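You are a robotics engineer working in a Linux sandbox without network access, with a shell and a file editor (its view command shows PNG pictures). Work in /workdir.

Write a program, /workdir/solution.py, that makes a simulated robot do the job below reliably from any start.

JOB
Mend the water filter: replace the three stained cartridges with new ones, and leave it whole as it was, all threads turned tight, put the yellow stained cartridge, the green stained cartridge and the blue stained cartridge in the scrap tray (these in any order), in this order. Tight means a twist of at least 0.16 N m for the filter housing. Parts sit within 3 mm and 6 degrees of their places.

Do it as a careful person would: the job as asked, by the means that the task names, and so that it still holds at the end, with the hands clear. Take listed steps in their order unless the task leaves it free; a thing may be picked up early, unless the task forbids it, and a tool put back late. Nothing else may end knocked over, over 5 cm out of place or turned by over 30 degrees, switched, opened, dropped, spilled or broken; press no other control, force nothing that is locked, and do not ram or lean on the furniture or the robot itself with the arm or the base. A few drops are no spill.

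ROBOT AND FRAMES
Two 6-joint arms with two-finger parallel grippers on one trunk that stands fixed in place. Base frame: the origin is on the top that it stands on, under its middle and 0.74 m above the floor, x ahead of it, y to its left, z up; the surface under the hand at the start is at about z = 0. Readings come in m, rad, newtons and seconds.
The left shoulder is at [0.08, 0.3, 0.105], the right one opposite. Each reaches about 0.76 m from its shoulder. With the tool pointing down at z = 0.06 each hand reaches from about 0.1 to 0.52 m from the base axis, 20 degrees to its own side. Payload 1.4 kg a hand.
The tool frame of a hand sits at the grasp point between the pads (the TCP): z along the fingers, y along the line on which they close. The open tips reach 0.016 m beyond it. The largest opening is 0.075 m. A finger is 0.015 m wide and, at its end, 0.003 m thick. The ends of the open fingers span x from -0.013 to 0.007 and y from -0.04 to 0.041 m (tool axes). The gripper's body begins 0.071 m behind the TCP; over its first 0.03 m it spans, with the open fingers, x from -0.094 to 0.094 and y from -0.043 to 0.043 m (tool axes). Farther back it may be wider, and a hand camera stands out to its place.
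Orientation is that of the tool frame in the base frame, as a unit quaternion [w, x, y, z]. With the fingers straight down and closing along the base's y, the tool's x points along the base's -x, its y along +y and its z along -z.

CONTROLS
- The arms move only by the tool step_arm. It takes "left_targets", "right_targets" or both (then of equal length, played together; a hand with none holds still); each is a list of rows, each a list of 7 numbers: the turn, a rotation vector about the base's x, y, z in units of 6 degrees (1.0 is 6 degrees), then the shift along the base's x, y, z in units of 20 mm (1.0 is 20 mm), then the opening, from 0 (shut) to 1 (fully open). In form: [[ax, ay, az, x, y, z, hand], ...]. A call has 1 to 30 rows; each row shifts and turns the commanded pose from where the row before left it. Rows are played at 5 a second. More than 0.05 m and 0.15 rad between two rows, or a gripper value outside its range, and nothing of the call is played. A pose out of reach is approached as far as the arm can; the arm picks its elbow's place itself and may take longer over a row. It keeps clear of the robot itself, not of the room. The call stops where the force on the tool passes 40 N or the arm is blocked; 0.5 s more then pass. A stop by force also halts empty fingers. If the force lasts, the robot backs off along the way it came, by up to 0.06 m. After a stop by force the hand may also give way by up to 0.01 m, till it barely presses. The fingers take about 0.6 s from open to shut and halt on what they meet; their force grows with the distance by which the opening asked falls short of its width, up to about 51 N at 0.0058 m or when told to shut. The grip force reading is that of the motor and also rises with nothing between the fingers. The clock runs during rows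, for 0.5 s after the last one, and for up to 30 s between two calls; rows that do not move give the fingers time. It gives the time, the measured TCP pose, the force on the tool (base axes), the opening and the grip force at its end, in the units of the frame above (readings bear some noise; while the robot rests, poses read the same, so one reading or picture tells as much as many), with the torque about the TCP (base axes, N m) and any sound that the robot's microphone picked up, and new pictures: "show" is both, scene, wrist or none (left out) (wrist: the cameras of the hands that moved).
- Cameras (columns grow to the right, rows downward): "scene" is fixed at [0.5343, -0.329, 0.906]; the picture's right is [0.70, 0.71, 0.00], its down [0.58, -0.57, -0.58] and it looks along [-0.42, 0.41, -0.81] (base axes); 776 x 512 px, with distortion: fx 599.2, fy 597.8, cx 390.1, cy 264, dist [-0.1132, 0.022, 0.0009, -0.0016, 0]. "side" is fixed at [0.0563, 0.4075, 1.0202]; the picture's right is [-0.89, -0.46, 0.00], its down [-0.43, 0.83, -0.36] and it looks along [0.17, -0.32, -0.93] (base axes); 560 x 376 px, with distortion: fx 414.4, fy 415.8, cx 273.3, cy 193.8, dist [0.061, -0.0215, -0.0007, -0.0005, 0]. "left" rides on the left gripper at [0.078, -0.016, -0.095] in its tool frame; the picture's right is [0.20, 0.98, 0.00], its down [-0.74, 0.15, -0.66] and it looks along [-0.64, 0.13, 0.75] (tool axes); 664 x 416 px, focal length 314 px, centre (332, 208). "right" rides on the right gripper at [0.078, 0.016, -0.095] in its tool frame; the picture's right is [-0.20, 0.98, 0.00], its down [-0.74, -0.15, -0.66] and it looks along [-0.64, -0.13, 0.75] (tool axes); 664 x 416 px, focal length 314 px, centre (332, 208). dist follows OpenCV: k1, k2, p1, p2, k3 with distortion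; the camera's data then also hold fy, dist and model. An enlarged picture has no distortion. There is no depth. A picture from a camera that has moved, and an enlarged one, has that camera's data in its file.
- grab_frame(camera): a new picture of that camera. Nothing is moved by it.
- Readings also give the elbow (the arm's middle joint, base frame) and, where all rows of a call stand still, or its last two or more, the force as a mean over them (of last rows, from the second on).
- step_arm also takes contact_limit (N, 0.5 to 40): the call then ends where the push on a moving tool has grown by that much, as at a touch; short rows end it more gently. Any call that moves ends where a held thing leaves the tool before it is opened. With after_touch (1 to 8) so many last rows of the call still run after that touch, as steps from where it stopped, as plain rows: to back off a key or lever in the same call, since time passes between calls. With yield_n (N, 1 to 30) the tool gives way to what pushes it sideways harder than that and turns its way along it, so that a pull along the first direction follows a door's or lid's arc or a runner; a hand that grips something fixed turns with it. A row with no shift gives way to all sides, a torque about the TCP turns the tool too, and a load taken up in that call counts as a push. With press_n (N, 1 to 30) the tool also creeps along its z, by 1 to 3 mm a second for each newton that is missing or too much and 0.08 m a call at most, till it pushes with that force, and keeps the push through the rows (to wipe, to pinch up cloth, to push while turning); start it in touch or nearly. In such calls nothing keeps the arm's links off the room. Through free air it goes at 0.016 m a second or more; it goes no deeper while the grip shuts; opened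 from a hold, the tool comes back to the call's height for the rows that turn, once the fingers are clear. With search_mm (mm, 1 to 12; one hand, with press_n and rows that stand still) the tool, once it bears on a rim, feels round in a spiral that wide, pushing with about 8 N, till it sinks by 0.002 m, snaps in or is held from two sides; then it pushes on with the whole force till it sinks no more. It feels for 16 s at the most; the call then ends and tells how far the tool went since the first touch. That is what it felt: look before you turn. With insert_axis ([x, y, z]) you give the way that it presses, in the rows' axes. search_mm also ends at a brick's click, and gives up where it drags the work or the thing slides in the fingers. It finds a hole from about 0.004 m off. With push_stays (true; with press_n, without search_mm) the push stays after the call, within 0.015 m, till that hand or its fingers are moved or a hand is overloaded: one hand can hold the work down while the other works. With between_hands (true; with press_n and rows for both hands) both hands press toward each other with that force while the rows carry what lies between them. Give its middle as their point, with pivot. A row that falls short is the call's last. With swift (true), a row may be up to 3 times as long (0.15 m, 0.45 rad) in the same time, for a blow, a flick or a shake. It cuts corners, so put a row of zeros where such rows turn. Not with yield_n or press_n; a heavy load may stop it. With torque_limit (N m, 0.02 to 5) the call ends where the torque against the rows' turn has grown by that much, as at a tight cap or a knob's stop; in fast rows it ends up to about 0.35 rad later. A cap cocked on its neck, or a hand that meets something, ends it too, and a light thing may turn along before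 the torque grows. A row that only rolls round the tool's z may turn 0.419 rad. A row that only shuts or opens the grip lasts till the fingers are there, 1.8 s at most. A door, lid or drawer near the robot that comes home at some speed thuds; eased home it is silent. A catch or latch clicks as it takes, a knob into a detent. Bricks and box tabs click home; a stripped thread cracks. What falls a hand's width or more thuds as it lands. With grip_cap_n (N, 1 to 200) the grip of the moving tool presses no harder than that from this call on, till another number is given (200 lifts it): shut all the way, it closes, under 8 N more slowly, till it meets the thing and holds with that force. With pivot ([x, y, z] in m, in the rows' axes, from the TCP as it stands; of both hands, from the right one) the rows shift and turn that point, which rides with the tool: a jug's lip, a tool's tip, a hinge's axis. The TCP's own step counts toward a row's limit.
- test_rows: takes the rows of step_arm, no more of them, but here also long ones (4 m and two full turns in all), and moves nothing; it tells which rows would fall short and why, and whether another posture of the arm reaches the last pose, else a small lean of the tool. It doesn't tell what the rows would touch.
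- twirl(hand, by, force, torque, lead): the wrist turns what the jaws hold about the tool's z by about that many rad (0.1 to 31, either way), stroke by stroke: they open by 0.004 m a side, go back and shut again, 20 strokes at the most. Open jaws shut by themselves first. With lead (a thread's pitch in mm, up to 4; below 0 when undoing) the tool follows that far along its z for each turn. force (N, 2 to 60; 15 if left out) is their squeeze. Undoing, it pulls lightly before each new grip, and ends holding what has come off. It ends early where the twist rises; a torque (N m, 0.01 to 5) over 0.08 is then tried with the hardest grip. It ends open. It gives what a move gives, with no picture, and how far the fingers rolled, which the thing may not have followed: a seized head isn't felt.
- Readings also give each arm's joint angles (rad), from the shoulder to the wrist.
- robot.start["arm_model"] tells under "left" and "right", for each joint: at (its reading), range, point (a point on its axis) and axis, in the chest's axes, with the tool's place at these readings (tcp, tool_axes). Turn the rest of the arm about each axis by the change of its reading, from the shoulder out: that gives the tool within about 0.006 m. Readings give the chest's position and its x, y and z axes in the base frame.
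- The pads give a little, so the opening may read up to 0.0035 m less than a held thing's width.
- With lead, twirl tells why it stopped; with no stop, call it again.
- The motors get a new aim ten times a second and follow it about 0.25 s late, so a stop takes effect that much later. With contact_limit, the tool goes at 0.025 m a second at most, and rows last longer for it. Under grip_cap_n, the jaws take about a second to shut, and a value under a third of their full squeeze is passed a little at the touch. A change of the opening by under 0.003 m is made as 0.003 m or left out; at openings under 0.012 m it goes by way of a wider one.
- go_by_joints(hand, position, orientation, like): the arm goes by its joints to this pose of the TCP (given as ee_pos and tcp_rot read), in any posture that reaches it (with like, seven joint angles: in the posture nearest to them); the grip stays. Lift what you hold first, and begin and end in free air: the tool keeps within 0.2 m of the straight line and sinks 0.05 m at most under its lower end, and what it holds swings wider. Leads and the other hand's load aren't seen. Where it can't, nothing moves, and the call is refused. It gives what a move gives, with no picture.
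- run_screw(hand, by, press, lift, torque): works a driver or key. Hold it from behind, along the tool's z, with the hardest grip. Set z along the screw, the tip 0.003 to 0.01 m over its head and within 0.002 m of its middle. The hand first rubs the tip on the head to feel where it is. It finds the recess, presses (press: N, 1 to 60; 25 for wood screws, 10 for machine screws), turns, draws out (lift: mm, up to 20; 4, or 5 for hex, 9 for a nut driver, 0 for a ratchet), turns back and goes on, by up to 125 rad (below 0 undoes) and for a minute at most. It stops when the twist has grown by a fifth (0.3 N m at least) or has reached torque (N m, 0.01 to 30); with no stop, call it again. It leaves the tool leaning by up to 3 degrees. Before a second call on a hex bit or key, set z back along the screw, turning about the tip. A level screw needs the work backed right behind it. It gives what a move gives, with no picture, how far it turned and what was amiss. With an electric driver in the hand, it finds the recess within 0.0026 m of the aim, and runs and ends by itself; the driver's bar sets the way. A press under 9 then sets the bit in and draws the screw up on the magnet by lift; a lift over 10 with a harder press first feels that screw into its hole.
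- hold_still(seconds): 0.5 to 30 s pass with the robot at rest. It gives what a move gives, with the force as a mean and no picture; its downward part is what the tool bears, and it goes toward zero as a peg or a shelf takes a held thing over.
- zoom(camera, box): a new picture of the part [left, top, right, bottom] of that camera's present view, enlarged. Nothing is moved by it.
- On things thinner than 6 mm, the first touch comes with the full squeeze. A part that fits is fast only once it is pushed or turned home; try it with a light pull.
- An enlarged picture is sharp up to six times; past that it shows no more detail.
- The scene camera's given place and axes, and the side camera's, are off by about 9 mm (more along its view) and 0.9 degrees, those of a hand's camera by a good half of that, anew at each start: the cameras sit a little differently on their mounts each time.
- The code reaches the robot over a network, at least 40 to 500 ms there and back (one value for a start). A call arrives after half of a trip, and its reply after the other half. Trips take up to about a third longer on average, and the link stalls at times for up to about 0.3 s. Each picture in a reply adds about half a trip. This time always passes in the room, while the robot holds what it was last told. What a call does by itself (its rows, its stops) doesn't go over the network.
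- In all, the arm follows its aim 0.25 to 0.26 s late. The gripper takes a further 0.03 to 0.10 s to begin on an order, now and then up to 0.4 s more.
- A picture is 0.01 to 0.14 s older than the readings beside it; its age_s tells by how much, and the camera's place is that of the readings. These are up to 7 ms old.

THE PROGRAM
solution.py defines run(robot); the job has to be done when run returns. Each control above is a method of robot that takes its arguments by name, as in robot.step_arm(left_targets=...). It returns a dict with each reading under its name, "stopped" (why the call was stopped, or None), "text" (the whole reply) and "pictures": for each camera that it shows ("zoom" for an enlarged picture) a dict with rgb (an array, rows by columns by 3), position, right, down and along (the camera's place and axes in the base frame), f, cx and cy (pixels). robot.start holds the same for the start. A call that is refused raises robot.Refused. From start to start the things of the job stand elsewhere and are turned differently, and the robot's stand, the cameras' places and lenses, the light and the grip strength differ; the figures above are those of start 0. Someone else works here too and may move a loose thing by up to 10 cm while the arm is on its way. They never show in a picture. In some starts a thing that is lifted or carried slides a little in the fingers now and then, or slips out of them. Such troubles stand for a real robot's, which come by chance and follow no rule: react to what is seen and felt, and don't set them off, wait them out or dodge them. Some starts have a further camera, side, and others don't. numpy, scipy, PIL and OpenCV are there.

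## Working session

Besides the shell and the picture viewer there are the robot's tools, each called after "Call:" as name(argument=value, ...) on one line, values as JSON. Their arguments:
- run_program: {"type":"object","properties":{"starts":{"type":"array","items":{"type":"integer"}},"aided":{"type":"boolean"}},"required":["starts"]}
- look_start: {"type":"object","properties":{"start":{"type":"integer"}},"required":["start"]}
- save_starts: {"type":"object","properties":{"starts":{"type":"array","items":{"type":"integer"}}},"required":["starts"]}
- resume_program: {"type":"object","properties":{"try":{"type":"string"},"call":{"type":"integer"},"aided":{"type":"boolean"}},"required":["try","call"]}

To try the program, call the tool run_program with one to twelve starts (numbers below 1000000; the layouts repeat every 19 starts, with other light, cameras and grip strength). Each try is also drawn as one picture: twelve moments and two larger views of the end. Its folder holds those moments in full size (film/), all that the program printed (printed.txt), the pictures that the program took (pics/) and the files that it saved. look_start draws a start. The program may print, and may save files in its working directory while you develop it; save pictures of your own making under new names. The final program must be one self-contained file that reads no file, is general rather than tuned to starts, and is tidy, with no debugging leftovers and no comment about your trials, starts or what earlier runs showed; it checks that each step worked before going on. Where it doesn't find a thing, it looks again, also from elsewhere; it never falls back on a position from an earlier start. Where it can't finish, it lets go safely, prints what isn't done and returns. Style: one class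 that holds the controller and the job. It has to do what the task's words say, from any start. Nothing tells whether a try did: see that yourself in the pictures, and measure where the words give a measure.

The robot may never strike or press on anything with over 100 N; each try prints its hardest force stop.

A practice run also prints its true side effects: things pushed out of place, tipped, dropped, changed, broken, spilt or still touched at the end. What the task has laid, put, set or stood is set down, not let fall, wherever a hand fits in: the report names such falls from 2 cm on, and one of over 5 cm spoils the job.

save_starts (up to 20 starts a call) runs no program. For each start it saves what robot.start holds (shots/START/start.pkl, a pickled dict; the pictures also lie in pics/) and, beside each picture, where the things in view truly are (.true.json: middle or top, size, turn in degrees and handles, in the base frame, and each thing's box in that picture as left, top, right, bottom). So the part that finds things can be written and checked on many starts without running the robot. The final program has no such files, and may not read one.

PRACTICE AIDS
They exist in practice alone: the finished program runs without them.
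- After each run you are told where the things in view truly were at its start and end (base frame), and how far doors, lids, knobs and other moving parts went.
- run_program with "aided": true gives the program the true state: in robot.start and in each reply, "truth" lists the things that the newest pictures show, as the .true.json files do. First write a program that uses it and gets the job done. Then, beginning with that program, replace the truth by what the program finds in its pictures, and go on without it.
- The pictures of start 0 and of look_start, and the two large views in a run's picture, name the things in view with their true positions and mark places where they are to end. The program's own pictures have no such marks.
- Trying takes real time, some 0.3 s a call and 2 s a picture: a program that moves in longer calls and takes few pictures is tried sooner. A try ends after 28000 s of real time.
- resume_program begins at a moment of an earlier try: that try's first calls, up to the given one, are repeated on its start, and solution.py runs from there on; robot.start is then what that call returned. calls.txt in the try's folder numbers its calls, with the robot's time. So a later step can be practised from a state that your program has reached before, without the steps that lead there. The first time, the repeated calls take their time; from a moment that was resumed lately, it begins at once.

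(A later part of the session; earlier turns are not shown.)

View /workdir/dev/m0.png

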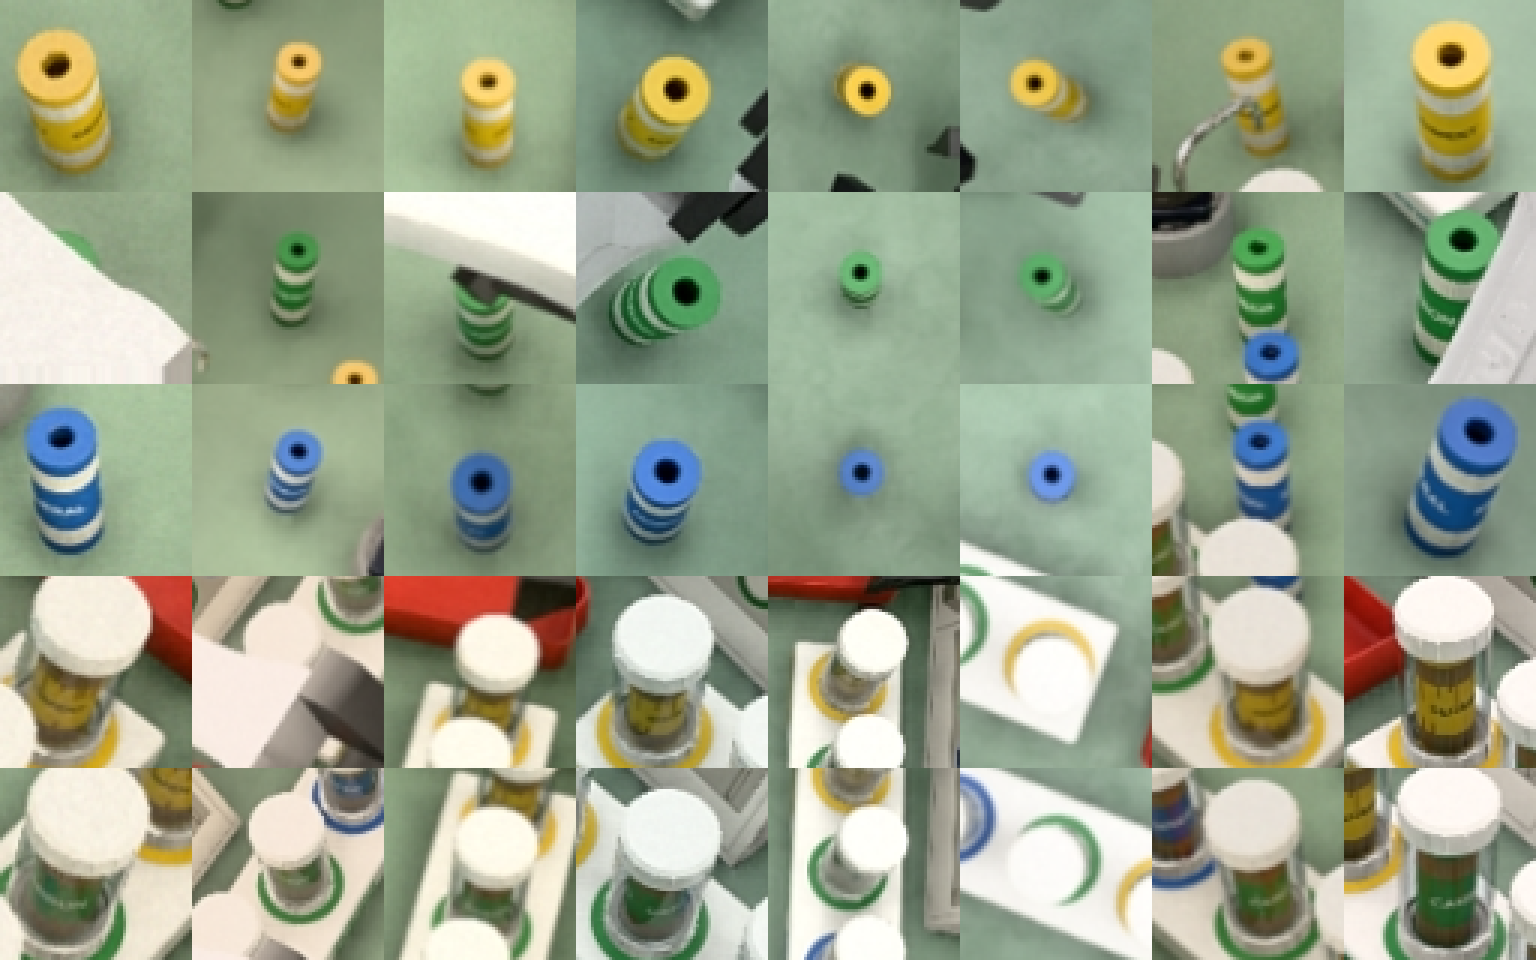

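```bash
cd /workdir; ls; ls src dev; cat src/a_head.py
```

```text
dev
pics
runs
shots
solution.py
src
start0
dev:
__pycache__
a1.py
a10.py
a11.py
a2.py
a3.py
a4.py
a5.py
a6.py
a7.py
a8.py
a9.py
core.py
fits.pkl
fits2.pkl
kin.py
kin0.py
lib.py
m0.png
m1.png
m2.png
m3.png
m4.png
mo.py
mont.py
t_crop.py
t_det.py
v.png
vis.py

src:
a_head.py
b_vision.py
"""Renew the three cartridges of the water filter, then put the stained ones in the scrap tray.

Every part is a stack of coloured round bands. The fixed cameras find the parts roughly; the hand
cameras, calibrated on the filter itself, measure them again before each grasp and each insertion.
Lengths are in metres, angles in radians.
"""
from itertools import product
from types import SimpleNamespace as Record

import cv2
import numpy as np
from scipy.optimize import least_squares
from scipy.spatial.transform import Rotation

UP = np.array([0., 0., 1.])
DEG = np.pi / 180

# The arms.
SIDES = {'left': 1, 'right': -1}
JOINT_LOW = np.array([-2.583, -1.536, .035, -1.536, .035, -2.059])
JOINT_HIGH = np.array([3.019, 2.059, 3.054, 1.536, 3.107, 2.059])
TOOL_DOWN = np.diag([-1., 1., -1.])
WRIST_TO_TCP = np.array([-.044, 0, -.1663])
FULL_GAP = .075
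FINGERTIP = np.array([.0065, 0, .016])
FRICTION_LAG = np.array([.010, .018, .023, .026, .019, .019])
BACKLASH = .0025
FLEX = np.array([.0015, .002, .004])
# Spread of the calibration: joint offsets, shift of the base, place and turn of the camera, flex.
MODEL_SPREAD = np.r_[np.array([2.5, 1.5, 1.5, 3, 3, 3]) * DEG, .03, .025, .015,
                     [.006] * 3, [.012] * 3, .001, .002, .003]

# The filter and its parts.
COLOURS = ('blue', 'green', 'yellow')
STATION_PITCH = .095
DECK = .034
NECK_HEIGHT = .012
SPIGOT_HEIGHT = .02
THREAD_PITCH = .003
THREAD_TURN = 730 * DEG
CARTRIDGE_RADIUS, CARTRIDGE_LENGTH = .018, .095
HOUSING_RADIUS, HOUSING_LENGTH = .029, .118
TRAY_HALF, TRAY_RIM, TRAY_FLOOR = np.array([.08, .1]), .04, .004
# Hue, its half width, and the least saturation.
HUES = {'yellow': (50, 9, .42), 'green': (135, 28, .38), 'blue': (212, 20, .42),
        'red': (3, 12, .55), 'brown': (35, 9, .35)}


# ---------------------------------------------------------------- geometry

def unit(v):
    return v / np.maximum(np.linalg.norm(v, axis=-1, keepdims=True), 1e-12)


def ramp(x, zero, one):
    return np.clip((x - zero) / (one - zero), 0, 1)


def wrap(angle):
    return (angle + np.pi) % (2 * np.pi) - np.pi


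def heading(angle):
    return np.stack([np.cos(angle), np.sin(angle), np.zeros_like(angle)], -1)


def turn(vector):
    return Rotation.from_rotvec(vector).as_matrix()


def turn_vector(matrix):
    return Rotation.from_matrix(matrix).as_rotvec()


def about(axis, angle):
    """Rotation matrices about a base axis (0, 1 or 2), for any array of angles."""
    i, j = (axis + 1) % 3, (axis + 2) % 3
    matrix = np.zeros(np.shape(angle) + (3, 3))
    matrix[..., axis, axis] = 1
    matrix[..., i, i] = matrix[..., j, j] = np.cos(angle)
    matrix[..., j, i] = np.sin(angle)
    matrix[..., i, j] = -np.sin(angle)
    return matrix


def attitude(azimuth, tilt):
    """Tool axes with the fingers leaning by tilt from straight down towards azimuth."""
    return about(2, azimuth) @ about(1, -np.asarray(tilt)) @ TOOL_DOWN


def eased(count):
    t = np.linspace(0, 1, count + 1)[1:]
    return .4 * t + .6 * t * t * (3 - 2 * t)


# ---------------------------------------------------------------- kinematics

def arm_base(side):
    return np.array([.06, side * .3, .105])


def forward(side, q):
    """TCP, tool axes and the places of shoulder, elbow and both wrist joints."""
    axes = about(2, -side * q[..., 0])
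    joints = [arm_base(side) + axes @ [.02, 0, 0]]
    for angle, link in ((q[..., 1], [0, 0, .264]), (q[..., 2] - np.pi / 2, [.245, 0, .06]),
                        (q[..., 3] - np.pi / 2, [0, 0, -.074])):
        axes = axes @ about(1, angle)
        joints.append(joints[-1] + axes @ link)
    axes = axes @ about(0, side * (q[..., 4] - np.pi / 2)) @ about(2, side * q[..., 5])
    return joints[-1] + axes @ WRIST_TO_TCP, axes @ TOOL_DOWN, np.stack(joints, -2)


def inverse(side, place, axes):
    """Joint angles for a pose of the TCP; a pose out of reach gives an elbow beyond its range."""
    axes = axes @ TOOL_DOWN
    wrist = place - axes @ WRIST_TO_TCP - arm_base(side)
    yaw = np.arctan2(wrist[..., 1], wrist[..., 0])
    local = about(2, -yaw) @ axes
    pitch = np.arctan2(local[..., 0, 2], local[..., 2, 2])
    lean = -np.arcsin(np.clip(local[..., 1, 2], -1, 1))
    roll = np.arctan2(local[..., 1, 0], local[..., 1, 1])
    out = np.hypot(wrist[..., 0], wrist[..., 1]) - .02 + .074 * np.sin(pitch)
    high = wrist[..., 2] + .074 * np.cos(pitch)
    upper, fore = .264, np.hypot(.245, .06)
    cosine = (out ** 2 + high ** 2 - upper ** 2 - fore ** 2) / (2 * upper * fore)
    bend = np.arccos(np.clip(cosine, -1, 1))
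    shoulder = np.arctan2(out, high) - np.arctan2(fore * np.sin(bend), upper + fore * np.cos(bend))
    elbow = np.where(cosine < .98, bend + np.arctan2(.06, .245), -1)
    return np.stack([-side * yaw, shoulder, elbow, pitch + np.pi - shoulder - elbow,
                     np.pi / 2 + side * lean, side * roll], -1)


def joint_margin(q):
    return np.minimum(q - JOINT_LOW, JOINT_HIGH - q).min(-1)


def sag(side, q, flex):
    """How far the three pitch joints give under the weight of the links beyond them."""
    _, axes, joints = forward(side, q)
    outward = heading(-side * q[..., 0])
    reach = (joints * outward[..., None, :]).sum(-1)
    hand = reach[..., 3] + .07 * (axes[..., 2] * outward).sum(-1)
    give = np.zeros(q.shape)
    mass, moment = 1.1, .4 * reach[..., 3] + .7 * hand
    for link, weight in ((2, .4), (1, 1.), (0, 1.3)):
        mass += weight
        moment = moment + weight * (reach[..., link] + reach[..., link + 1]) / 2
        give[..., link + 1] = flex[link] * 9.8 * (moment - mass * reach[..., link])
    return give


def true_pose(side, q, model):
    place, axes, joints = forward(side, q + model[:6] + sag(side, q, FLEX + model[15:]))
    return place + model[6:9], axes, joints + model[6:9]


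def true_angles(side, place, axes, model):
    q = inverse(side, place - model[6:9], axes) - model[:6]
    return q - sag(side, q, FLEX + model[15:])


def camera_mount(side, model):
    """Place and axes of the hand camera in the tool frame."""
    along = unit(np.array([-.6431, .1333 * side, .7541]))
    right = unit(np.cross(along, UP))
    axes = np.column_stack([right, np.cross(along, right), along])
    return np.array([.0776, -.016 * side, -.0946]) + model[9:12], turn(model[12:15]) @ axes
```

```bash
cd /workdir; cat src/b_vision.py; cat dev/t_det.py
```

```text
# ---------------------------------------------------------------- shapes

def cartridge_bands(colour, pleats):
    """Bands are (radius, low, high, colour), measured along the axis from the foot."""
    cuts = (0, .011, .027, .068, .084, CARTRIDGE_LENGTH)
    return [(CARTRIDGE_RADIUS, cuts[i], cuts[i + 1], (colour, pleats)[i % 2]) for i in range(5)]


HOUSING_BANDS = [(HOUSING_RADIUS, 0, .016, 'white'), (HOUSING_RADIUS, .0977, .115, 'white'),
                 (.0263, .115, HOUSING_LENGTH, 'white')]


def ring_bands(colour):
    return [(.0373, 0, 0, colour)]


def neck_bands():
    return [(.025, 0, NECK_HEIGHT, 'white')]


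def part(bands, foot, axis=UP):
    return Record(bands=bands, foot=np.array(foot, float), axis=np.array(axis, float))


def facing(eye, foot, axis):
    """Unit vectors square to the axis: towards the eye, and across the line of sight."""
    offset = eye - foot
    near = unit(offset - (offset * axis).sum(-1, keepdims=True) * axis)
    return near, np.cross(axis, near)


def hidden(points, eye, parts):
    """Which points lie behind a band of one of the parts."""
    result = np.zeros(len(points), bool)
    sight = eye - points
    for item in parts:
        offset = points - item.foot
        height, rise = offset @ item.axis, sight @ item.axis + 1e-9
        offset, run = offset - np.outer(height, item.axis), sight - np.outer(rise, item.axis)
        a, b, c = (run * run).sum(1) + 1e-12, (offset * run).sum(1), (offset * offset).sum(1)
        for radius, low, high, _ in item.bands:
            if high > low:
                square = b * b - a * (c - (radius - .0006) ** 2)
                root = np.sqrt(np.maximum(square, 0))
                ends = (low + .0003 - height) / rise, (high - .0003 - height) / rise
                enter = np.maximum(np.maximum((-b - root) / a, np.minimum(*ends)), 0)
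                leave = np.minimum(np.minimum((-b + root) / a, np.maximum(*ends)), 1)
                result |= (square > 0) & (enter < leave)
    return result


def outlines(eye, item):
    """The edges of a part as (points, tangents, outward directions, colour inside, outside)."""
    axis = item.axis
    near, across = facing(eye, item.foot, axis)
    distance, level = (eye - item.foot) @ near, (eye - item.foot) @ axis
    found = []

    def arc(radius, height, first, last, outward, inside, outside):
        t = np.linspace(first, last, int((last - first) * radius / .0035) + 2)
        radial = np.outer(np.cos(t), near) + np.outer(np.sin(t), across)
        found.append((item.foot + radius * radial + height * axis, np.cross(axis, radial),
                      radial if outward is None else 0 * radial + outward, inside, outside))

    for i, (radius, low, high, colour) in enumerate(item.bands):
        if high == low:
            arc(radius, low, 0, 6.2, None, colour, 'white')
            continue
        limb = np.arccos(min(radius / max(distance, 1e-3), .9))
        if high - low > .008:
            heights = np.linspace(low + .002, high - .002, int((high - low) / .003))
            for sign in (-1, 1):
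                radial = np.cos(limb) * near + sign * np.sin(limb) * across
                points = item.foot + radius * radial + np.outer(heights, axis)
                found.append((points, 0 * points + axis, 0 * points + radial, colour, None))
        for height, sign in ((low, -1), (high, 1)):
            beyond = item.bands[i + sign] if 0 <= i + sign < len(item.bands) else None
            if beyond and height in beyond[1:3]:
                if colour in COLOURS:
                    arc(radius, height, .25 - limb, limb - .25, sign * axis, colour, beyond[3])
            elif (level - height) * sign < 0:
                arc(radius, height, .25 - limb, limb - .25, sign * axis, colour, None)
            elif not beyond:
                arc(radius, height, limb + .15, 2 * np.pi - limb - .15, None, colour, None)
    return found


def probes(eye, item):
    """Groups of (points, colour, wanted): where a colour has to show, or has to be absent."""
    near, across = facing(eye, item.foot, item.axis)

    def ring(radius, heights, angles):
        return np.array([item.foot + radius * (np.cos(t) * near + np.sin(t) * across)
                         + h * item.axis for t in angles for h in heights])

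    groups, beside = [], []
    for radius, low, high, colour in item.bands:
        if high == low:
            groups.append((ring(radius - .004, [low], np.linspace(-2.2, 2.2, 11)), colour, True))
        elif high - low > .008:
            heights = np.linspace(low, high, 8)[[1, 6]] if high - low > .03 else [(low + high) / 2]
            groups.append((ring(radius, heights, np.linspace(-.9, .9, 5)), colour, True))
            if colour == item.bands[0][3]:
                beside.append(ring(radius + .007, heights, [-1.5, 1.5]))
    radius, _, high, colour = item.bands[-1]
    if high > NECK_HEIGHT:
        end = high if (eye - item.foot) @ item.axis > high / 2 else 0
        if end or colour != 'white':
            groups.append((ring(radius * .72, [end], np.arange(7) * .9), colour, True))
        if colour == 'white':
            beside.append(ring(radius, [.04, .06, .08], [-1.1, 1.1]))
        groups.append((np.vstack(beside), colour, False))
    return groups


# ---------------------------------------------------------------- pictures

def likeness(rgb, colour):
    """From 0 to 1: how well each pixel fits the colour."""
    hsv = cv2.cvtColor(np.float32(rgb).reshape(-1, 1, 3) / 255, cv2.COLOR_RGB2HSV)
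    hue, saturation, value = np.moveaxis(hsv.reshape(rgb.shape), -1, 0)
    if colour == 'white':
        return ramp(saturation, .26, .14) * ramp(value, .22, .4)
    middle, half, least = HUES[colour]
    return (ramp(np.abs((hue - middle + 180) % 360 - 180), half + 6, half)
            * ramp(saturation, least - .06, least + .06) * ramp(value, .08, .16))


def make_view(picture):
    u, _, v = np.linalg.svd(np.column_stack([picture[k] for k in ('right', 'down', 'along')]))
    return Record(rgb=np.float32(picture['rgb']), eye=np.array(picture['position'], float),
                  axes=u @ v, focal=np.array([picture['f'], picture.get('fy', picture['f'])]),
                  centre=np.array([picture['cx'], picture['cy']]) - .5,
                  lens=np.array(picture.get('dist', np.zeros(5)), float), maps={},
                  usable=np.ones(picture['rgb'].shape[:2], np.float32))


def project(view, points):
    local = (points - view.eye) @ view.axes
    x, y = np.moveaxis(np.clip(local[..., :2] / np.maximum(local[..., 2:], 1e-3), -9, 9), -1, 0)
    if view.lens.any():
        k1, k2, p1, p2, k3 = view.lens
        r2 = np.minimum(x * x + y * y, 1)
        radial = 1 + r2 * (k1 + r2 * (k2 + r2 * k3))
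        x, y = (x * radial + 2 * p1 * x * y + p2 * (r2 + 2 * x * x),
                y * radial + p1 * (r2 + 2 * y * y) + 2 * p2 * x * y)
    return np.stack([x, y], -1) * view.focal + view.centre


def sample(image, pixels, border=cv2.BORDER_CONSTANT):
    flat = np.float32(pixels).reshape(1, -1, 2)
    values = [cv2.remap(image, flat[:, i:i + 30000], None, cv2.INTER_LINEAR, borderMode=border)[0]
              for i in range(0, flat.shape[1], 30000)]
    return np.concatenate(values).reshape(pixels.shape[:-1] + image.shape[2:])


def colour_map(view, colour):
    if colour not in view.maps:
        view.maps[colour] = np.float32(likeness(view.rgb, colour) * view.usable)
    return view.maps[colour]


def agreement(view, groups):
    """From 0 to 1 for each candidate: how well its groups of probes fit the picture."""
    logs, weights = 0, 0
    for points, colour, wanted in groups:
        pixels = project(view, points)
        seen = sample(view.usable, pixels).mean(-1)
        share = sample(colour_map(view, colour), pixels).mean(-1) / np.maximum(seen, 1e-6)
        weight = np.minimum(2 * seen, 1)
        logs = logs + weight * np.log(.08 + .92 * np.clip(share if wanted else 1 - share, 0, 1))
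        weights = weights + weight
    cover = weights / len(groups)
    return np.exp(logs / np.maximum(weights, 1e-6)) * ramp(cover, .25, .7)


def visible_probes(view, parts, others=()):
    groups = []
    for item in parts:
        for points, colour, wanted in probes(view.eye, item):
            points = points[~hidden(points, view.eye, [*parts, *others])]
            if len(points) > 1:
                groups.append((points, colour, wanted))
    return groups


def match(view, parts, feet, axes=UP, others=()):
    """Agreement of the picture with the parts, if they stood together at each of the feet."""
    def frames(foot, axis):
        near, across = facing(view.eye, foot, axis)
        return np.stack([near, across, 0 * near + axis], -2)

    own, there = frames(parts[0].foot, parts[0].axis), frames(feet, axes)
    groups = [(feet[:, None] + ((points - parts[0].foot) @ own.T) @ there, colour, wanted)
              for points, colour, wanted in visible_probes(view, parts, others)]
    return agreement(view, groups) if groups else np.zeros(len(feet))


def grid(centre, half, step):
    x, y = (np.arange(-h, h + step / 2, step) for h in np.broadcast_to(half, 2))
    return centre + np.stack(np.meshgrid(x, y, [0.], indexing='ij'), -1).reshape(-1, 3)


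def moved(points, pivot, frame, motion):
    """Points after a turn about the pivot and a shift, both given in the axes of the frame."""
    spin = np.swapaxes(turn(motion[..., :3] @ frame.T), -1, -2)
    return (points - pivot) @ spin + (pivot + motion[..., 3:] @ frame.T)[..., None, :]


def moved_part(item, pivot, frame, motion):
    foot, tip = moved(np.array([item.foot, item.foot + item.axis]), pivot, frame, motion)
    return part(item.bands, foot, tip - foot)


def coarse_motion(view, parts, pivot, frame, spread, others=()):
    """A wide random search for the motion of the parts that best explains the colours."""
    groups = visible_probes(view, parts, others)
    random = np.random.default_rng(0)
    mean, cover = np.zeros(6), np.diag(np.square(spread))
    for count in [2500] + [300] * 7:
        motions = random.multivariate_normal(mean, cover, count)
        scores = agreement(view, [(moved(points, pivot, frame, motions), colour, wanted)
                                  for points, colour, wanted in groups])
        scores *= np.exp(-.01 * np.square(motions / spread).sum(1))
        best = motions[np.argsort(-scores)[:25]]
        mean, cover = best.mean(0), 1.4 * np.cov(best.T) + np.diag(np.square(spread)) * 1e-4
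    return mean


def find_edges(view, parts, others, reach):
    """Seek each outline point within reach pixels: points, their pixels, normals, number sought."""
    steps = np.arange(-reach - 4, reach + 4.1, .5)
    count = len(steps) - 16
    found, sought = [(np.zeros((0, 3)), np.zeros((0, 2)), np.zeros((0, 2)))], 0
    for points, tangents, outward, inside, outside in (
            edge for item in parts for edge in outlines(view.eye, item)):
        free = ((sample(view.usable, project(view, points)) > .99)
                & ~hidden(points, view.eye, [*parts, *others]))
        if not free.any():
            continue
        points, pixels = points[free], project(view, points[free])
        along = unit(project(view, points + 1e-4 * tangents[free]) - pixels)
        normal = along[:, ::-1] * [-1, 1]
        normal *= np.sign(((project(view, points + 1e-4 * outward[free]) - pixels)
                           * normal).sum(1, keepdims=True))
        lines = pixels[:, None] + steps[:, None] * normal[:, None]
        profile = sum(sample(view.rgb, lines + k * along[:, None], cv2.BORDER_REPLICATE)
                      for k in (-1, 0, 1)) / 3
        inner, outer = ((profile[:, k:k + count] + profile[:, k + 2:k + 2 + count]) / 2
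                        for k in (3, 11))
        fits = likeness(inner, inside) * (likeness(outer, outside) if outside else 1)
        if inside != 'white':
            fits = fits * (1 - likeness(outer, inside))
        slope = np.linalg.norm(profile[:, 6:6 + count] - profile[:, 10:10 + count], axis=-1)
        score = (fits * np.minimum(slope, 40 + .25 * slope)
                 * np.exp(-.5 * (steps[8:-8] / (.9 * reach)) ** 2))
        rows, best = np.arange(len(points)), score.argmax(1)
        change = (outer - inner)[rows, best][:, None]
        window = profile[rows[:, None], best[:, None] + np.arange(4, 13)] - inner[rows, best][:, None]
        crossed = np.clip((window * change).sum(-1) / ((change * change).sum(-1) + 1e-6), 0, 1)
        offset = steps[best + 8] + .5 * (.5 - crossed).sum(1)
        good = (score[rows, best] > 10) & (fits[rows, best] > .4) & (best > 0) & (best < count - 1)
        found.append((points[good], (pixels + offset[:, None] * normal)[good], normal[good]))
        sought += len(points)
    return (*map(np.vstack, zip(*found)), sought)


def fit_motion(view, parts, pivot, frame, spread, others=(), motion=None, reaches=(6, 4, 2.5, 2)):
    """The motion of the parts that lays their outlines on the edges of the picture."""
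    motion = np.zeros(6) if motion is None else motion
    spread = np.asarray(spread, float)
    for reach in reaches:
        placed = [moved_part(item, pivot, frame, motion) for item in parts]
        points, pixels, normals, sought = find_edges(view, placed, others, reach)
        points = (points - pivot - frame @ motion[3:]) @ turn(frame @ motion[:3]) + pivot

        def misses(trial):
            return ((project(view, moved(points, pivot, frame, trial)) - pixels) * normals).sum(1)

        for _ in range(5):
            miss = misses(motion)
            slopes = np.array([misses(motion + step) - miss for step in np.eye(6) * 1e-5]).T / 1e-5
            weighted = slopes.T / (1 + (miss / (.25 * reach)) ** 2)
            certainty = weighted @ slopes / 1.5 ** 2
            motion = motion - np.linalg.solve(certainty + np.diag(spread ** -2),
                                              weighted @ miss / 1.5 ** 2 + motion / spread ** 2)
    edges = int((np.abs(misses(motion)) < .9).sum())
    return Record(motion=motion, certainty=certainty, edges=edges, share=edges / max(sought, 1),
                  parts=[moved_part(item, pivot, frame, motion) for item in parts])


def correct_camera(view, motion):
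    """Undo, by moving the camera, a motion that the parts seem to have made about its centre."""
    back = turn(motion[:3]).T
    view.eye, view.axes = view.eye - back @ motion[3:], back @ view.axes


def fingertips(brightest):
    """Pixels of both fingertips, from the brightest value that each pixel has shown."""
    grey = cv2.GaussianBlur(np.float32(brightest), (0, 0), .7)
    dark = np.percentile(grey[200:330, 150:520], 10)
    light = np.percentile(grey[90:220, 180:480], 70)
    mask = cv2.morphologyEx(np.uint8(grey < (dark + light) / 2), cv2.MORPH_OPEN, np.ones((3, 3)))
    tips = []
    for left, right in ((170, 332), (332, 500)):
        count, labels, stats, _ = cv2.connectedComponentsWithStats(mask[100:260, left:right])
        rooted = [i for i in range(1, count) if stats[i, 1] + stats[i, 3] == 160 and stats[i, 1]]
        if not rooted:
            return None
        rows, columns = np.nonzero(labels == max(rooted, key=lambda i: stats[i, 4]))
        x, y = columns[rows <= rows.min() + 1].mean() + left, rows.min() + 100.
        column = cv2.getRectSubPix(grey, (1, 11), (float(x), float(y)))[:, 0]
        low, span = column[-3:].mean(), max(column[:3].mean() - column[-3:].mean(), 1)
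        tips.append((x, y - 5.5 + np.clip((column - low) / span, 0, 1).sum()))
    return np.array(tips)
import sys,pickle,json,glob,time
exec(open('/workdir/src/a_head.py').read()+open('/workdir/src/b_vision.py').read())
np.set_printoptions(precision=3,suppress=True,linewidth=200)
def truth(n):
    T={}
    for f in glob.glob(f'/workdir/shots/{n}/pics/*.true.json'):
        d=json.load(open(f)); d=d if isinstance(d,list) else d['things']
        for t in d:
            if 'centre' in t: T[(t['name'],tuple(t['centre']))]=t
    return list(T.values())
def closed(c,foot): return [part(ring_bands(c),foot),part(HOUSING_BANDS,foot),part(cartridge_bands(c,'brown'),foot)]
def peaks(feet,sc,n=2):
    out=[]; sc=sc.copy()
    for _ in range(n):
        i=sc.argmax(); out.append((feet[i],sc[i])); sc[np.linalg.norm(feet-feet[i],axis=1)<.035]=0
    return out
if __name__=='__main__':
  print(camera_mount(1,np.zeros(18)),camera_mount(-1,np.zeros(18)))
  for n in range(19):
    st=pickle.load(open(f'/workdir/shots/{n}/start.pkl','rb')); T=truth(n)
    new=np.array([t['centre'] for t in T if t['name']=='filter cartridge']); H=np.array(sorted([t['centre'] for t in T if t['name']=='filter housing'],key=lambda c:c[1]))
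    for cam in('scene','side'):
        v=make_view(st['pictures'][cam]); t0=time.time(); line=f'{n:2d} {cam:5s}'
        for kind in('new','st'):
          for c in COLOURS:
            feet=grid(np.array([.25,0,0 if kind=='new' else DECK]),(.35,.55),.004)
            feet=feet[sample(colour_map(v,c),project(v,feet+UP*.047))>.2]
            if not len(feet): line+=' | none'; continue
            ref=np.array([.25,0,feet[0,2]])
            sc=match(v,[part(cartridge_bands(c,'white'),ref)] if kind=='new' else closed(c,ref),feet)
            (p,a),(p2,b)=peaks(feet,sc); d=np.linalg.norm((new if kind=='new' else H)[:,:2]-p[:2],axis=1).min()
            line+=f' | {c[0]} {a:.2f}/{b:.2f} {d*1e3:3.0f}'
        print(line,f'{time.time()-t0:.1f}s')
```

```bash
cd /workdir; cat dev/core.py
```

```text
import sys; sys.path.insert(0,'/workdir/dev')
import pickle, time
from kin import *
from vis import *
import vis
D=np.radians
def quatR(q): return Rot.from_quat([q[1],q[2],q[3],q[0]]).as_matrix()
def rv(R): return Rot.from_matrix(R).as_rotvec()
def jac(h,q):
    p,R,k=fk(h,q); s=SIDE[h]; pitch=Rz(-s*q[0])[:,1]
    ax=np.array([-s*UP,pitch,pitch,pitch,s*(Rz(-s*q[0])@Ry(q[1]+q[2]+q[3]-np.pi))[:,0],-s*R[:,2]])
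    at=np.array([[.06,s*.3,0],k[0],k[1],k[2],k[3],k[3]])
    return np.vstack([np.cross(ax,p-at).T,ax.T]),ax,at
def grav(h,q):
    p,R,k=fk(h,q); J,ax,at=jac(h,q)
    ms=[(1.3,(k[0]+k[1])/2,1),(1.,(k[1]+k[2])/2,2),(.4,(k[2]+k[3])/2,3),(.4,k[3],3),(.7,k[3]+R[:,2]*.07,5)]
    t=np.zeros(6)
    for m,c,n in ms: t[:n+1]+=(np.cross(c-at[:n+1],-9.8*m*UP)*ax[:n+1]).sum(1)
    return t
TIP=np.array([.0065,0,.016]); CAMT={h:np.array([.0776,-.016*s,-.0946]) for h,s in SIDE.items()}
def camR(h):
    s=SIDE[h]; u,_,v=np.linalg.svd(np.array([[.203*s,-.7384,-.6431],[.9792,.153*s,.1333*s],[0,-.6568,.7541]])); return u@v
CAMR={h:camR(h) for h in SIDE}
FLEX=np.array([0,.0015,.002,.004,.002,0]); BAND=np.array([.008,.016,.018,.021,.017,.015])
SIG=np.r_[D([1.5,1.5,1.5,3,3,3]),.025,.015,.015,[.006]*3,[.012]*3,0.,.001,.002,.003,.002,0.]+1e-9
class Core:
    def __init__(s,robot,state=None):
        s.r=robot; s.last=robot.start; s.truth=robot.start.get('truth'); s.n=0; s.f=open('log.txt','w'); s.pics=[]; s.tf=open('trace.pkl','wb')
        if state: s.__dict__.update(state); return
        s.cal={h:np.zeros(21) for h in SIDE}; s.obs={h:[] for h in SIDE}; s.grip={h:1. for h in SIDE}
        s.qc={h:s.q(h) for h in SIDE}; s.q0={h:s.q(h) for h in SIDE}; s.dir={h:np.zeros(6) for h in SIDE}; s.band={h:BAND.copy() for h in SIDE}
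        s.tipobs={}; s.goal={h:s.q(h) for h in SIDE}
    def checkpoint(s,name):
        pickle.dump({k:v for k,v in s.__dict__.items() if k not in('r','last','truth','f','pics','tf')},open(name+'.pkl','wb')); s.log('checkpoint',name,'call',s.n)
    def log(s,*a): print(*a,file=s.f,flush=True)
    def call(s,name,**k):
        r=getattr(s.r,name)(**k); s.n+=1
        if 'left_ee_pos' in r: s.last=r
        if r.get('truth'): s.truth=r['truth']
        if name=='step_arm':
            h='left' if 'left_targets' in k else 'right'
            pickle.dump((s.n,h,s.q(h),s.qc[h].copy(),s.dir[h].copy(),r[h+'_contact_force'],r[h+'_moment'],r.get(h+'_mean force'),[x for x in k if x not in('show',h+'_targets')]),s.tf); s.tf.flush()
        extra=[l for l in r['text'].split('\n') if not l.startswith(('t:','left_','right_','chest','left joints allow','right joints allow','truth'))]
        if (extra and name not in('zoom','grab_frame')) or r['stopped']: s.log('   !!',s.n,r['stopped'],str(extra)[:300])
        return r
    def q(s,h):
        q=np.delete(s.last[h+'_joint angles'],2); p,R,_=fk(h,q); J=jac(h,q)[0]
        w=np.array([1/.0003]*3+[1/.0015]*3); e=np.r_[s.last[h+'_ee_pos']-p,rv(quatR(s.last[h+'_tcp_rot'])@R.T)]
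        return q+np.linalg.lstsq(np.vstack([J*w[:,None],np.eye(6)/.0015]),np.r_[e*w,np.zeros(6)],rcond=None)[0]
    def slack(s,h): return .0025*np.clip((s.q(h)-s.qc[h])/.008,-1,1)
    def true(s,h,q,slack=0,z=None,g=None):
        z=s.cal[h] if z is None else z; g=grav(h,q) if g is None else g
        p,R,_=fk(h,q+z[:6]+(FLEX+z[15:])*g+slack); return p+z[6:9],R
    def pose(s,h): return s.true(h,s.q(h),s.slack(h))
    def solve(s,h,p,R):
        z=s.cal[h]; q=ik(h,np.array(p)-z[6:9],R)
        return None if q is None else q-z[:6]-(FLEX+z[15:])*grav(h,q)
    def camera(s,h,p,R,z=None):
        z=s.cal[h] if z is None else z
        return p+R@(CAMT[h]+z[9:12]),R@ex(z[12:15])@CAMR[h]
    def view(s,h,pic=None):
        pic=pic or s.last['pictures'][h]; v=View(pic); v.p,v.R=s.camera(h,*s.pose(h)); return v
    def calibrate(s,h):
        g0=grav(h,s.q0[h]); p0=fk(h,s.q0[h])[0]
        def f(z):
            o=[z/SIG,(s.true(h,s.q0[h],0,z,g0)[0]-p0)/.012]
            for q,sl,g,p,R,W in s.obs[h]:
                pc,Rc=s.camera(h,*s.true(h,q,sl,z,g),z); o.append(W@np.r_[rv(R.T@Rc),pc-p])
            if h in s.tipobs:
                d=(TIP+np.outer([-1,1],[0,.039,0])-CAMT[h]-z[9:12])@(ex(z[12:15])@CAMR[h])
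                o.append((d[:,:2]/d[:,2:]*313.8+[331.5,207.5]-s.tipobs[h]).ravel()/.6)
            return np.concatenate(o)
        r=least_squares(f,s.cal[h],x_scale=SIG,loss='soft_l1',f_scale=2.,max_nfev=15); s.cal[h]=r.x; return r
    def add_view(s,h,v,E,solve=True):
        P,x,n=[np.vstack([e[k][e[4]] for e in E]) for k in(1,2,3)]
        f=lambda z:((v.project(P,v.p+z[3:],v.R@ex(z[:3]))-x)*n).sum(1)
        r0=f(np.zeros(6)); J=np.array([(f(e*1e-5)-r0)/1e-5 for e in np.eye(6)]).T[abs(r0)<1]
        C=np.linalg.inv(J.T@J/1.5**2+np.eye(6)*1e-3)+np.diag([D(.1)**2]*3+[.0005**2]*3)
        q=s.q(h); s.obs[h].append((q,s.slack(h),grav(h,q),v.p,v.R,np.linalg.cholesky(np.linalg.inv(C)).T))
        if solve: s.calibrate(h)
    def send(s,h,Q,grips=None,rest=1,**k):
        rows=[]; p0,R0,_=fk(h,s.qc[h])
        for i,q in enumerate(Q):
            p,R,_=fk(h,q); w=rv(R@R0.T); d=p-p0; n=int(max(np.linalg.norm(d)/.048,np.linalg.norm(w)/.145))+1
            if grips is not None: s.grip[h]=grips[i]
            rows+=[[*map(float,w/n/D(6)),*map(float,d/n/.02),float(s.grip[h])]]*n; p0,R0=p,R
        if len(Q): s.qc[h]=np.array(Q[-1])
        rows+=[[0.]*6+[float(s.grip[h])]]*rest; show=k.pop('show',None)
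        for i in range(0,len(rows),30):
            r=s.call('step_arm',**{h+'_targets':rows[i:i+30]},**k,**({'show':show} if show and i+30>=len(rows) else {}))
            if r['stopped']: break
        return r
    def follow(s,h,Q,ff=1.,**k):
        """Q: motor angles to pass through, one a row"""
        out=[]; prev=s.goal[h]; lead=s.dir[h]
        for q in Q:
            lead=np.clip(lead+(q-prev)/.0025,-1,1); prev=q; out.append(q+ff*s.band[h]*lead)
        s.dir[h]=lead; s.goal[h]=np.array(Q[-1])
        return s.send(h,out,**k)
    def ease(s,n):
        t=np.linspace(0,1,n+1)[1:]; return t*t*(3-2*t)*.6+.4*t
    def jmove(s,h,p,R,**k):
        q1=s.solve(h,p,R); q0=s.goal[h]; assert margin(q1)>.03,(p,q1)
        n=int(np.abs(q1-q0).max()/.08)+2
        return s.follow(h,[q0+(q1-q0)*t for t in s.ease(n)],**k)
    def line(s,h,p,R=None,step=.015,**k):
        p0,R0=s.true(h,s.goal[h]); R=R0 if R is None else R; w=rv(R@R0.T); p=np.array(p,float)
        n=int(max(np.linalg.norm(p-p0)/step,np.linalg.norm(w)/.08))+1
        Q=[s.solve(h,p0+(p-p0)*t,ex(w*t)@R0) for t in s.ease(n)]; assert min(map(margin,Q))>.02,(p,Q[-1])
        return s.follow(h,Q,**k)
    def settle(s,h,p,R,tol=.001,tries=5,verbose=False):
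        goal=s.solve(h,p,R); lever=np.maximum(np.linalg.norm(jac(h,goal)[0][:3],axis=0),.12); s.goal[h]=goal
        for it in range(tries):
            q=s.q(h); e=goal-q-s.slack(h); pp,RR=s.pose(h)
            if verbose: s.log('   settle',it,np.round((pp-p)*1e3,1),np.round(e*1e3,1),np.round((s.qc[h]-q)*1e3))
            if np.linalg.norm(pp-p)<tol and np.linalg.norm(rv(RR@R.T))<D(.6): break
            sg=np.sign(e); lag=(s.qc[h]-q)*sg; go=np.abs(e)*lever>tol*.4
            s.dir[h]=np.where(go,sg,s.dir[h])
            s.send(h,[np.where(go,q+e+sg*np.maximum(lag,.7*s.band[h]),s.qc[h])])
        return np.linalg.norm(s.pose(h)[0]-p)
    def fingers(s,h,gap,**k):
        s.grip[h]=gap/.075; return s.send(h,[],rest=k.pop('rest',1),**k)
    def rep(s,h,tag=''):
        r=s.last; p,R=s.pose(h); pg,Rg=s.true(h,s.goal[h])
        s.log(f"{s.n:3d} {tag} p={np.round(p*1e3,1)} e={np.round((p-pg)*1e3,1)} er={np.round(np.degrees(rv(R@Rg.T)),1)} F={r[h+'_contact_force']} M={r[h+'_moment']} gap={r[h+'_finger_gap']} gf={r[h+'_finger_force']}")
    def near(s,name,p):
        T=[t for t in s.truth if t['name']==name]; t=min(T,key=lambda t:np.linalg.norm(np.array(t['centre'][:2])-p[:2])); return t['centre'],t['yaw'],t['tilt']
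    def zoom_at(s,cam,P,half):
        v=View(s.r.start['pictures'][cam]) if cam in s.r.start['pictures'] else View(s.call('grab_frame',camera=cam)['pictures'][cam])
        u,w=v.project(np.array(P,float)); a=half*v.f[0]/((P-v.p)@v.R[:,2]); H,W=v.rgb.shape[:2]
        return s.call('zoom',camera=cam,box=[int(max(0,u-a*1.5)),int(max(0,w-a)),int(min(W,u+a*1.5)),int(min(H,w+a))])
    def calib_views(s,h,S,n=6):
        rng=np.random.default_rng(0); sg=SIDE[h]; row=unit(S[2]-S[0]); front=np.cross(UP,row); C=[]
        for _ in range(3000):
            p=S[1]+row*rng.uniform(-.15,.15)+front*rng.uniform(.05,.2); p[2]=rng.uniform(.2,.24)
            R=ori(np.arctan2(-front[1],-front[0])+D(rng.uniform(-55,55)),D(rng.uniform(10,32)))
            q=ik(h,p,R)
            if margin(q)<.12 or p[1]*sg<-.05 or np.hypot(p[0]-.06,p[1]-sg*.3)<.2 or np.hypot(*s.camera(h,p,R)[0][:2])<.12: continue
            pc,Rc=s.camera(h,p,R); d=(np.array(S)-pc)@Rc; x=d[:,:2]/d[:,2:]*313.8
            if ((abs(x[:,0])<260)&(x[:,1]>-170)&(x[:,1]<-60)).sum()>=2: C.append((q,p,R))
        Q=np.array([c[0] for c in C]); pick=[int(np.argmin(np.abs(Q-s.goal[h]).sum(1)))]
        while len(pick)<n: pick.append(int(np.argmax(np.min(np.linalg.norm(Q[:,None]-Q[pick],axis=2),1))))
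        order=[pick.pop(0)]
        while pick:
            k=min(pick,key=lambda i:np.linalg.norm(Q[i]-Q[order[-1]])); pick.remove(k); order.append(k)
        return [C[i][1:] for i in order]
    def learn(s,h,S):
        sg=SIDE[h]; p,R=s.pose(h); s.line(h,p+[-.06,0,.05],ori(0,D(15))); s.home(h); G=[]
        for p,R in s.calib_views(h,S):
            s.jmove(h,p,R,rest=2,show='wrist'); v=s.view(h); p0,R0=v.p,v.R; G.append(v.rgb.max(2))
            if not s.obs[h]: coarse_cam(v,S)
            E,r=fit_cam(v,S,reaches=(12,8,5,3,2))
            s.log('view',h,len(r),np.round((v.p-p0)*1e3,1),np.round(np.degrees(rv(v.R@R0.T)),2))
            s.tipobs[h]=tips_in(np.max(G,0))
            s.add_view(h,v,E)
        z=s.cal[h]; s.log(h,'tips',s.tipobs[h].ravel(),np.round(np.degrees(z[:6]),1),np.round(z[6:12]*1e3,1),np.round(np.degrees(z[12:15]),2),np.round(z[15:]*1e3,1))
    def home(s,h): s.jmove(h,np.array([.27,SIDE[h]*.32,.23]),ori(0,D(30)))
```

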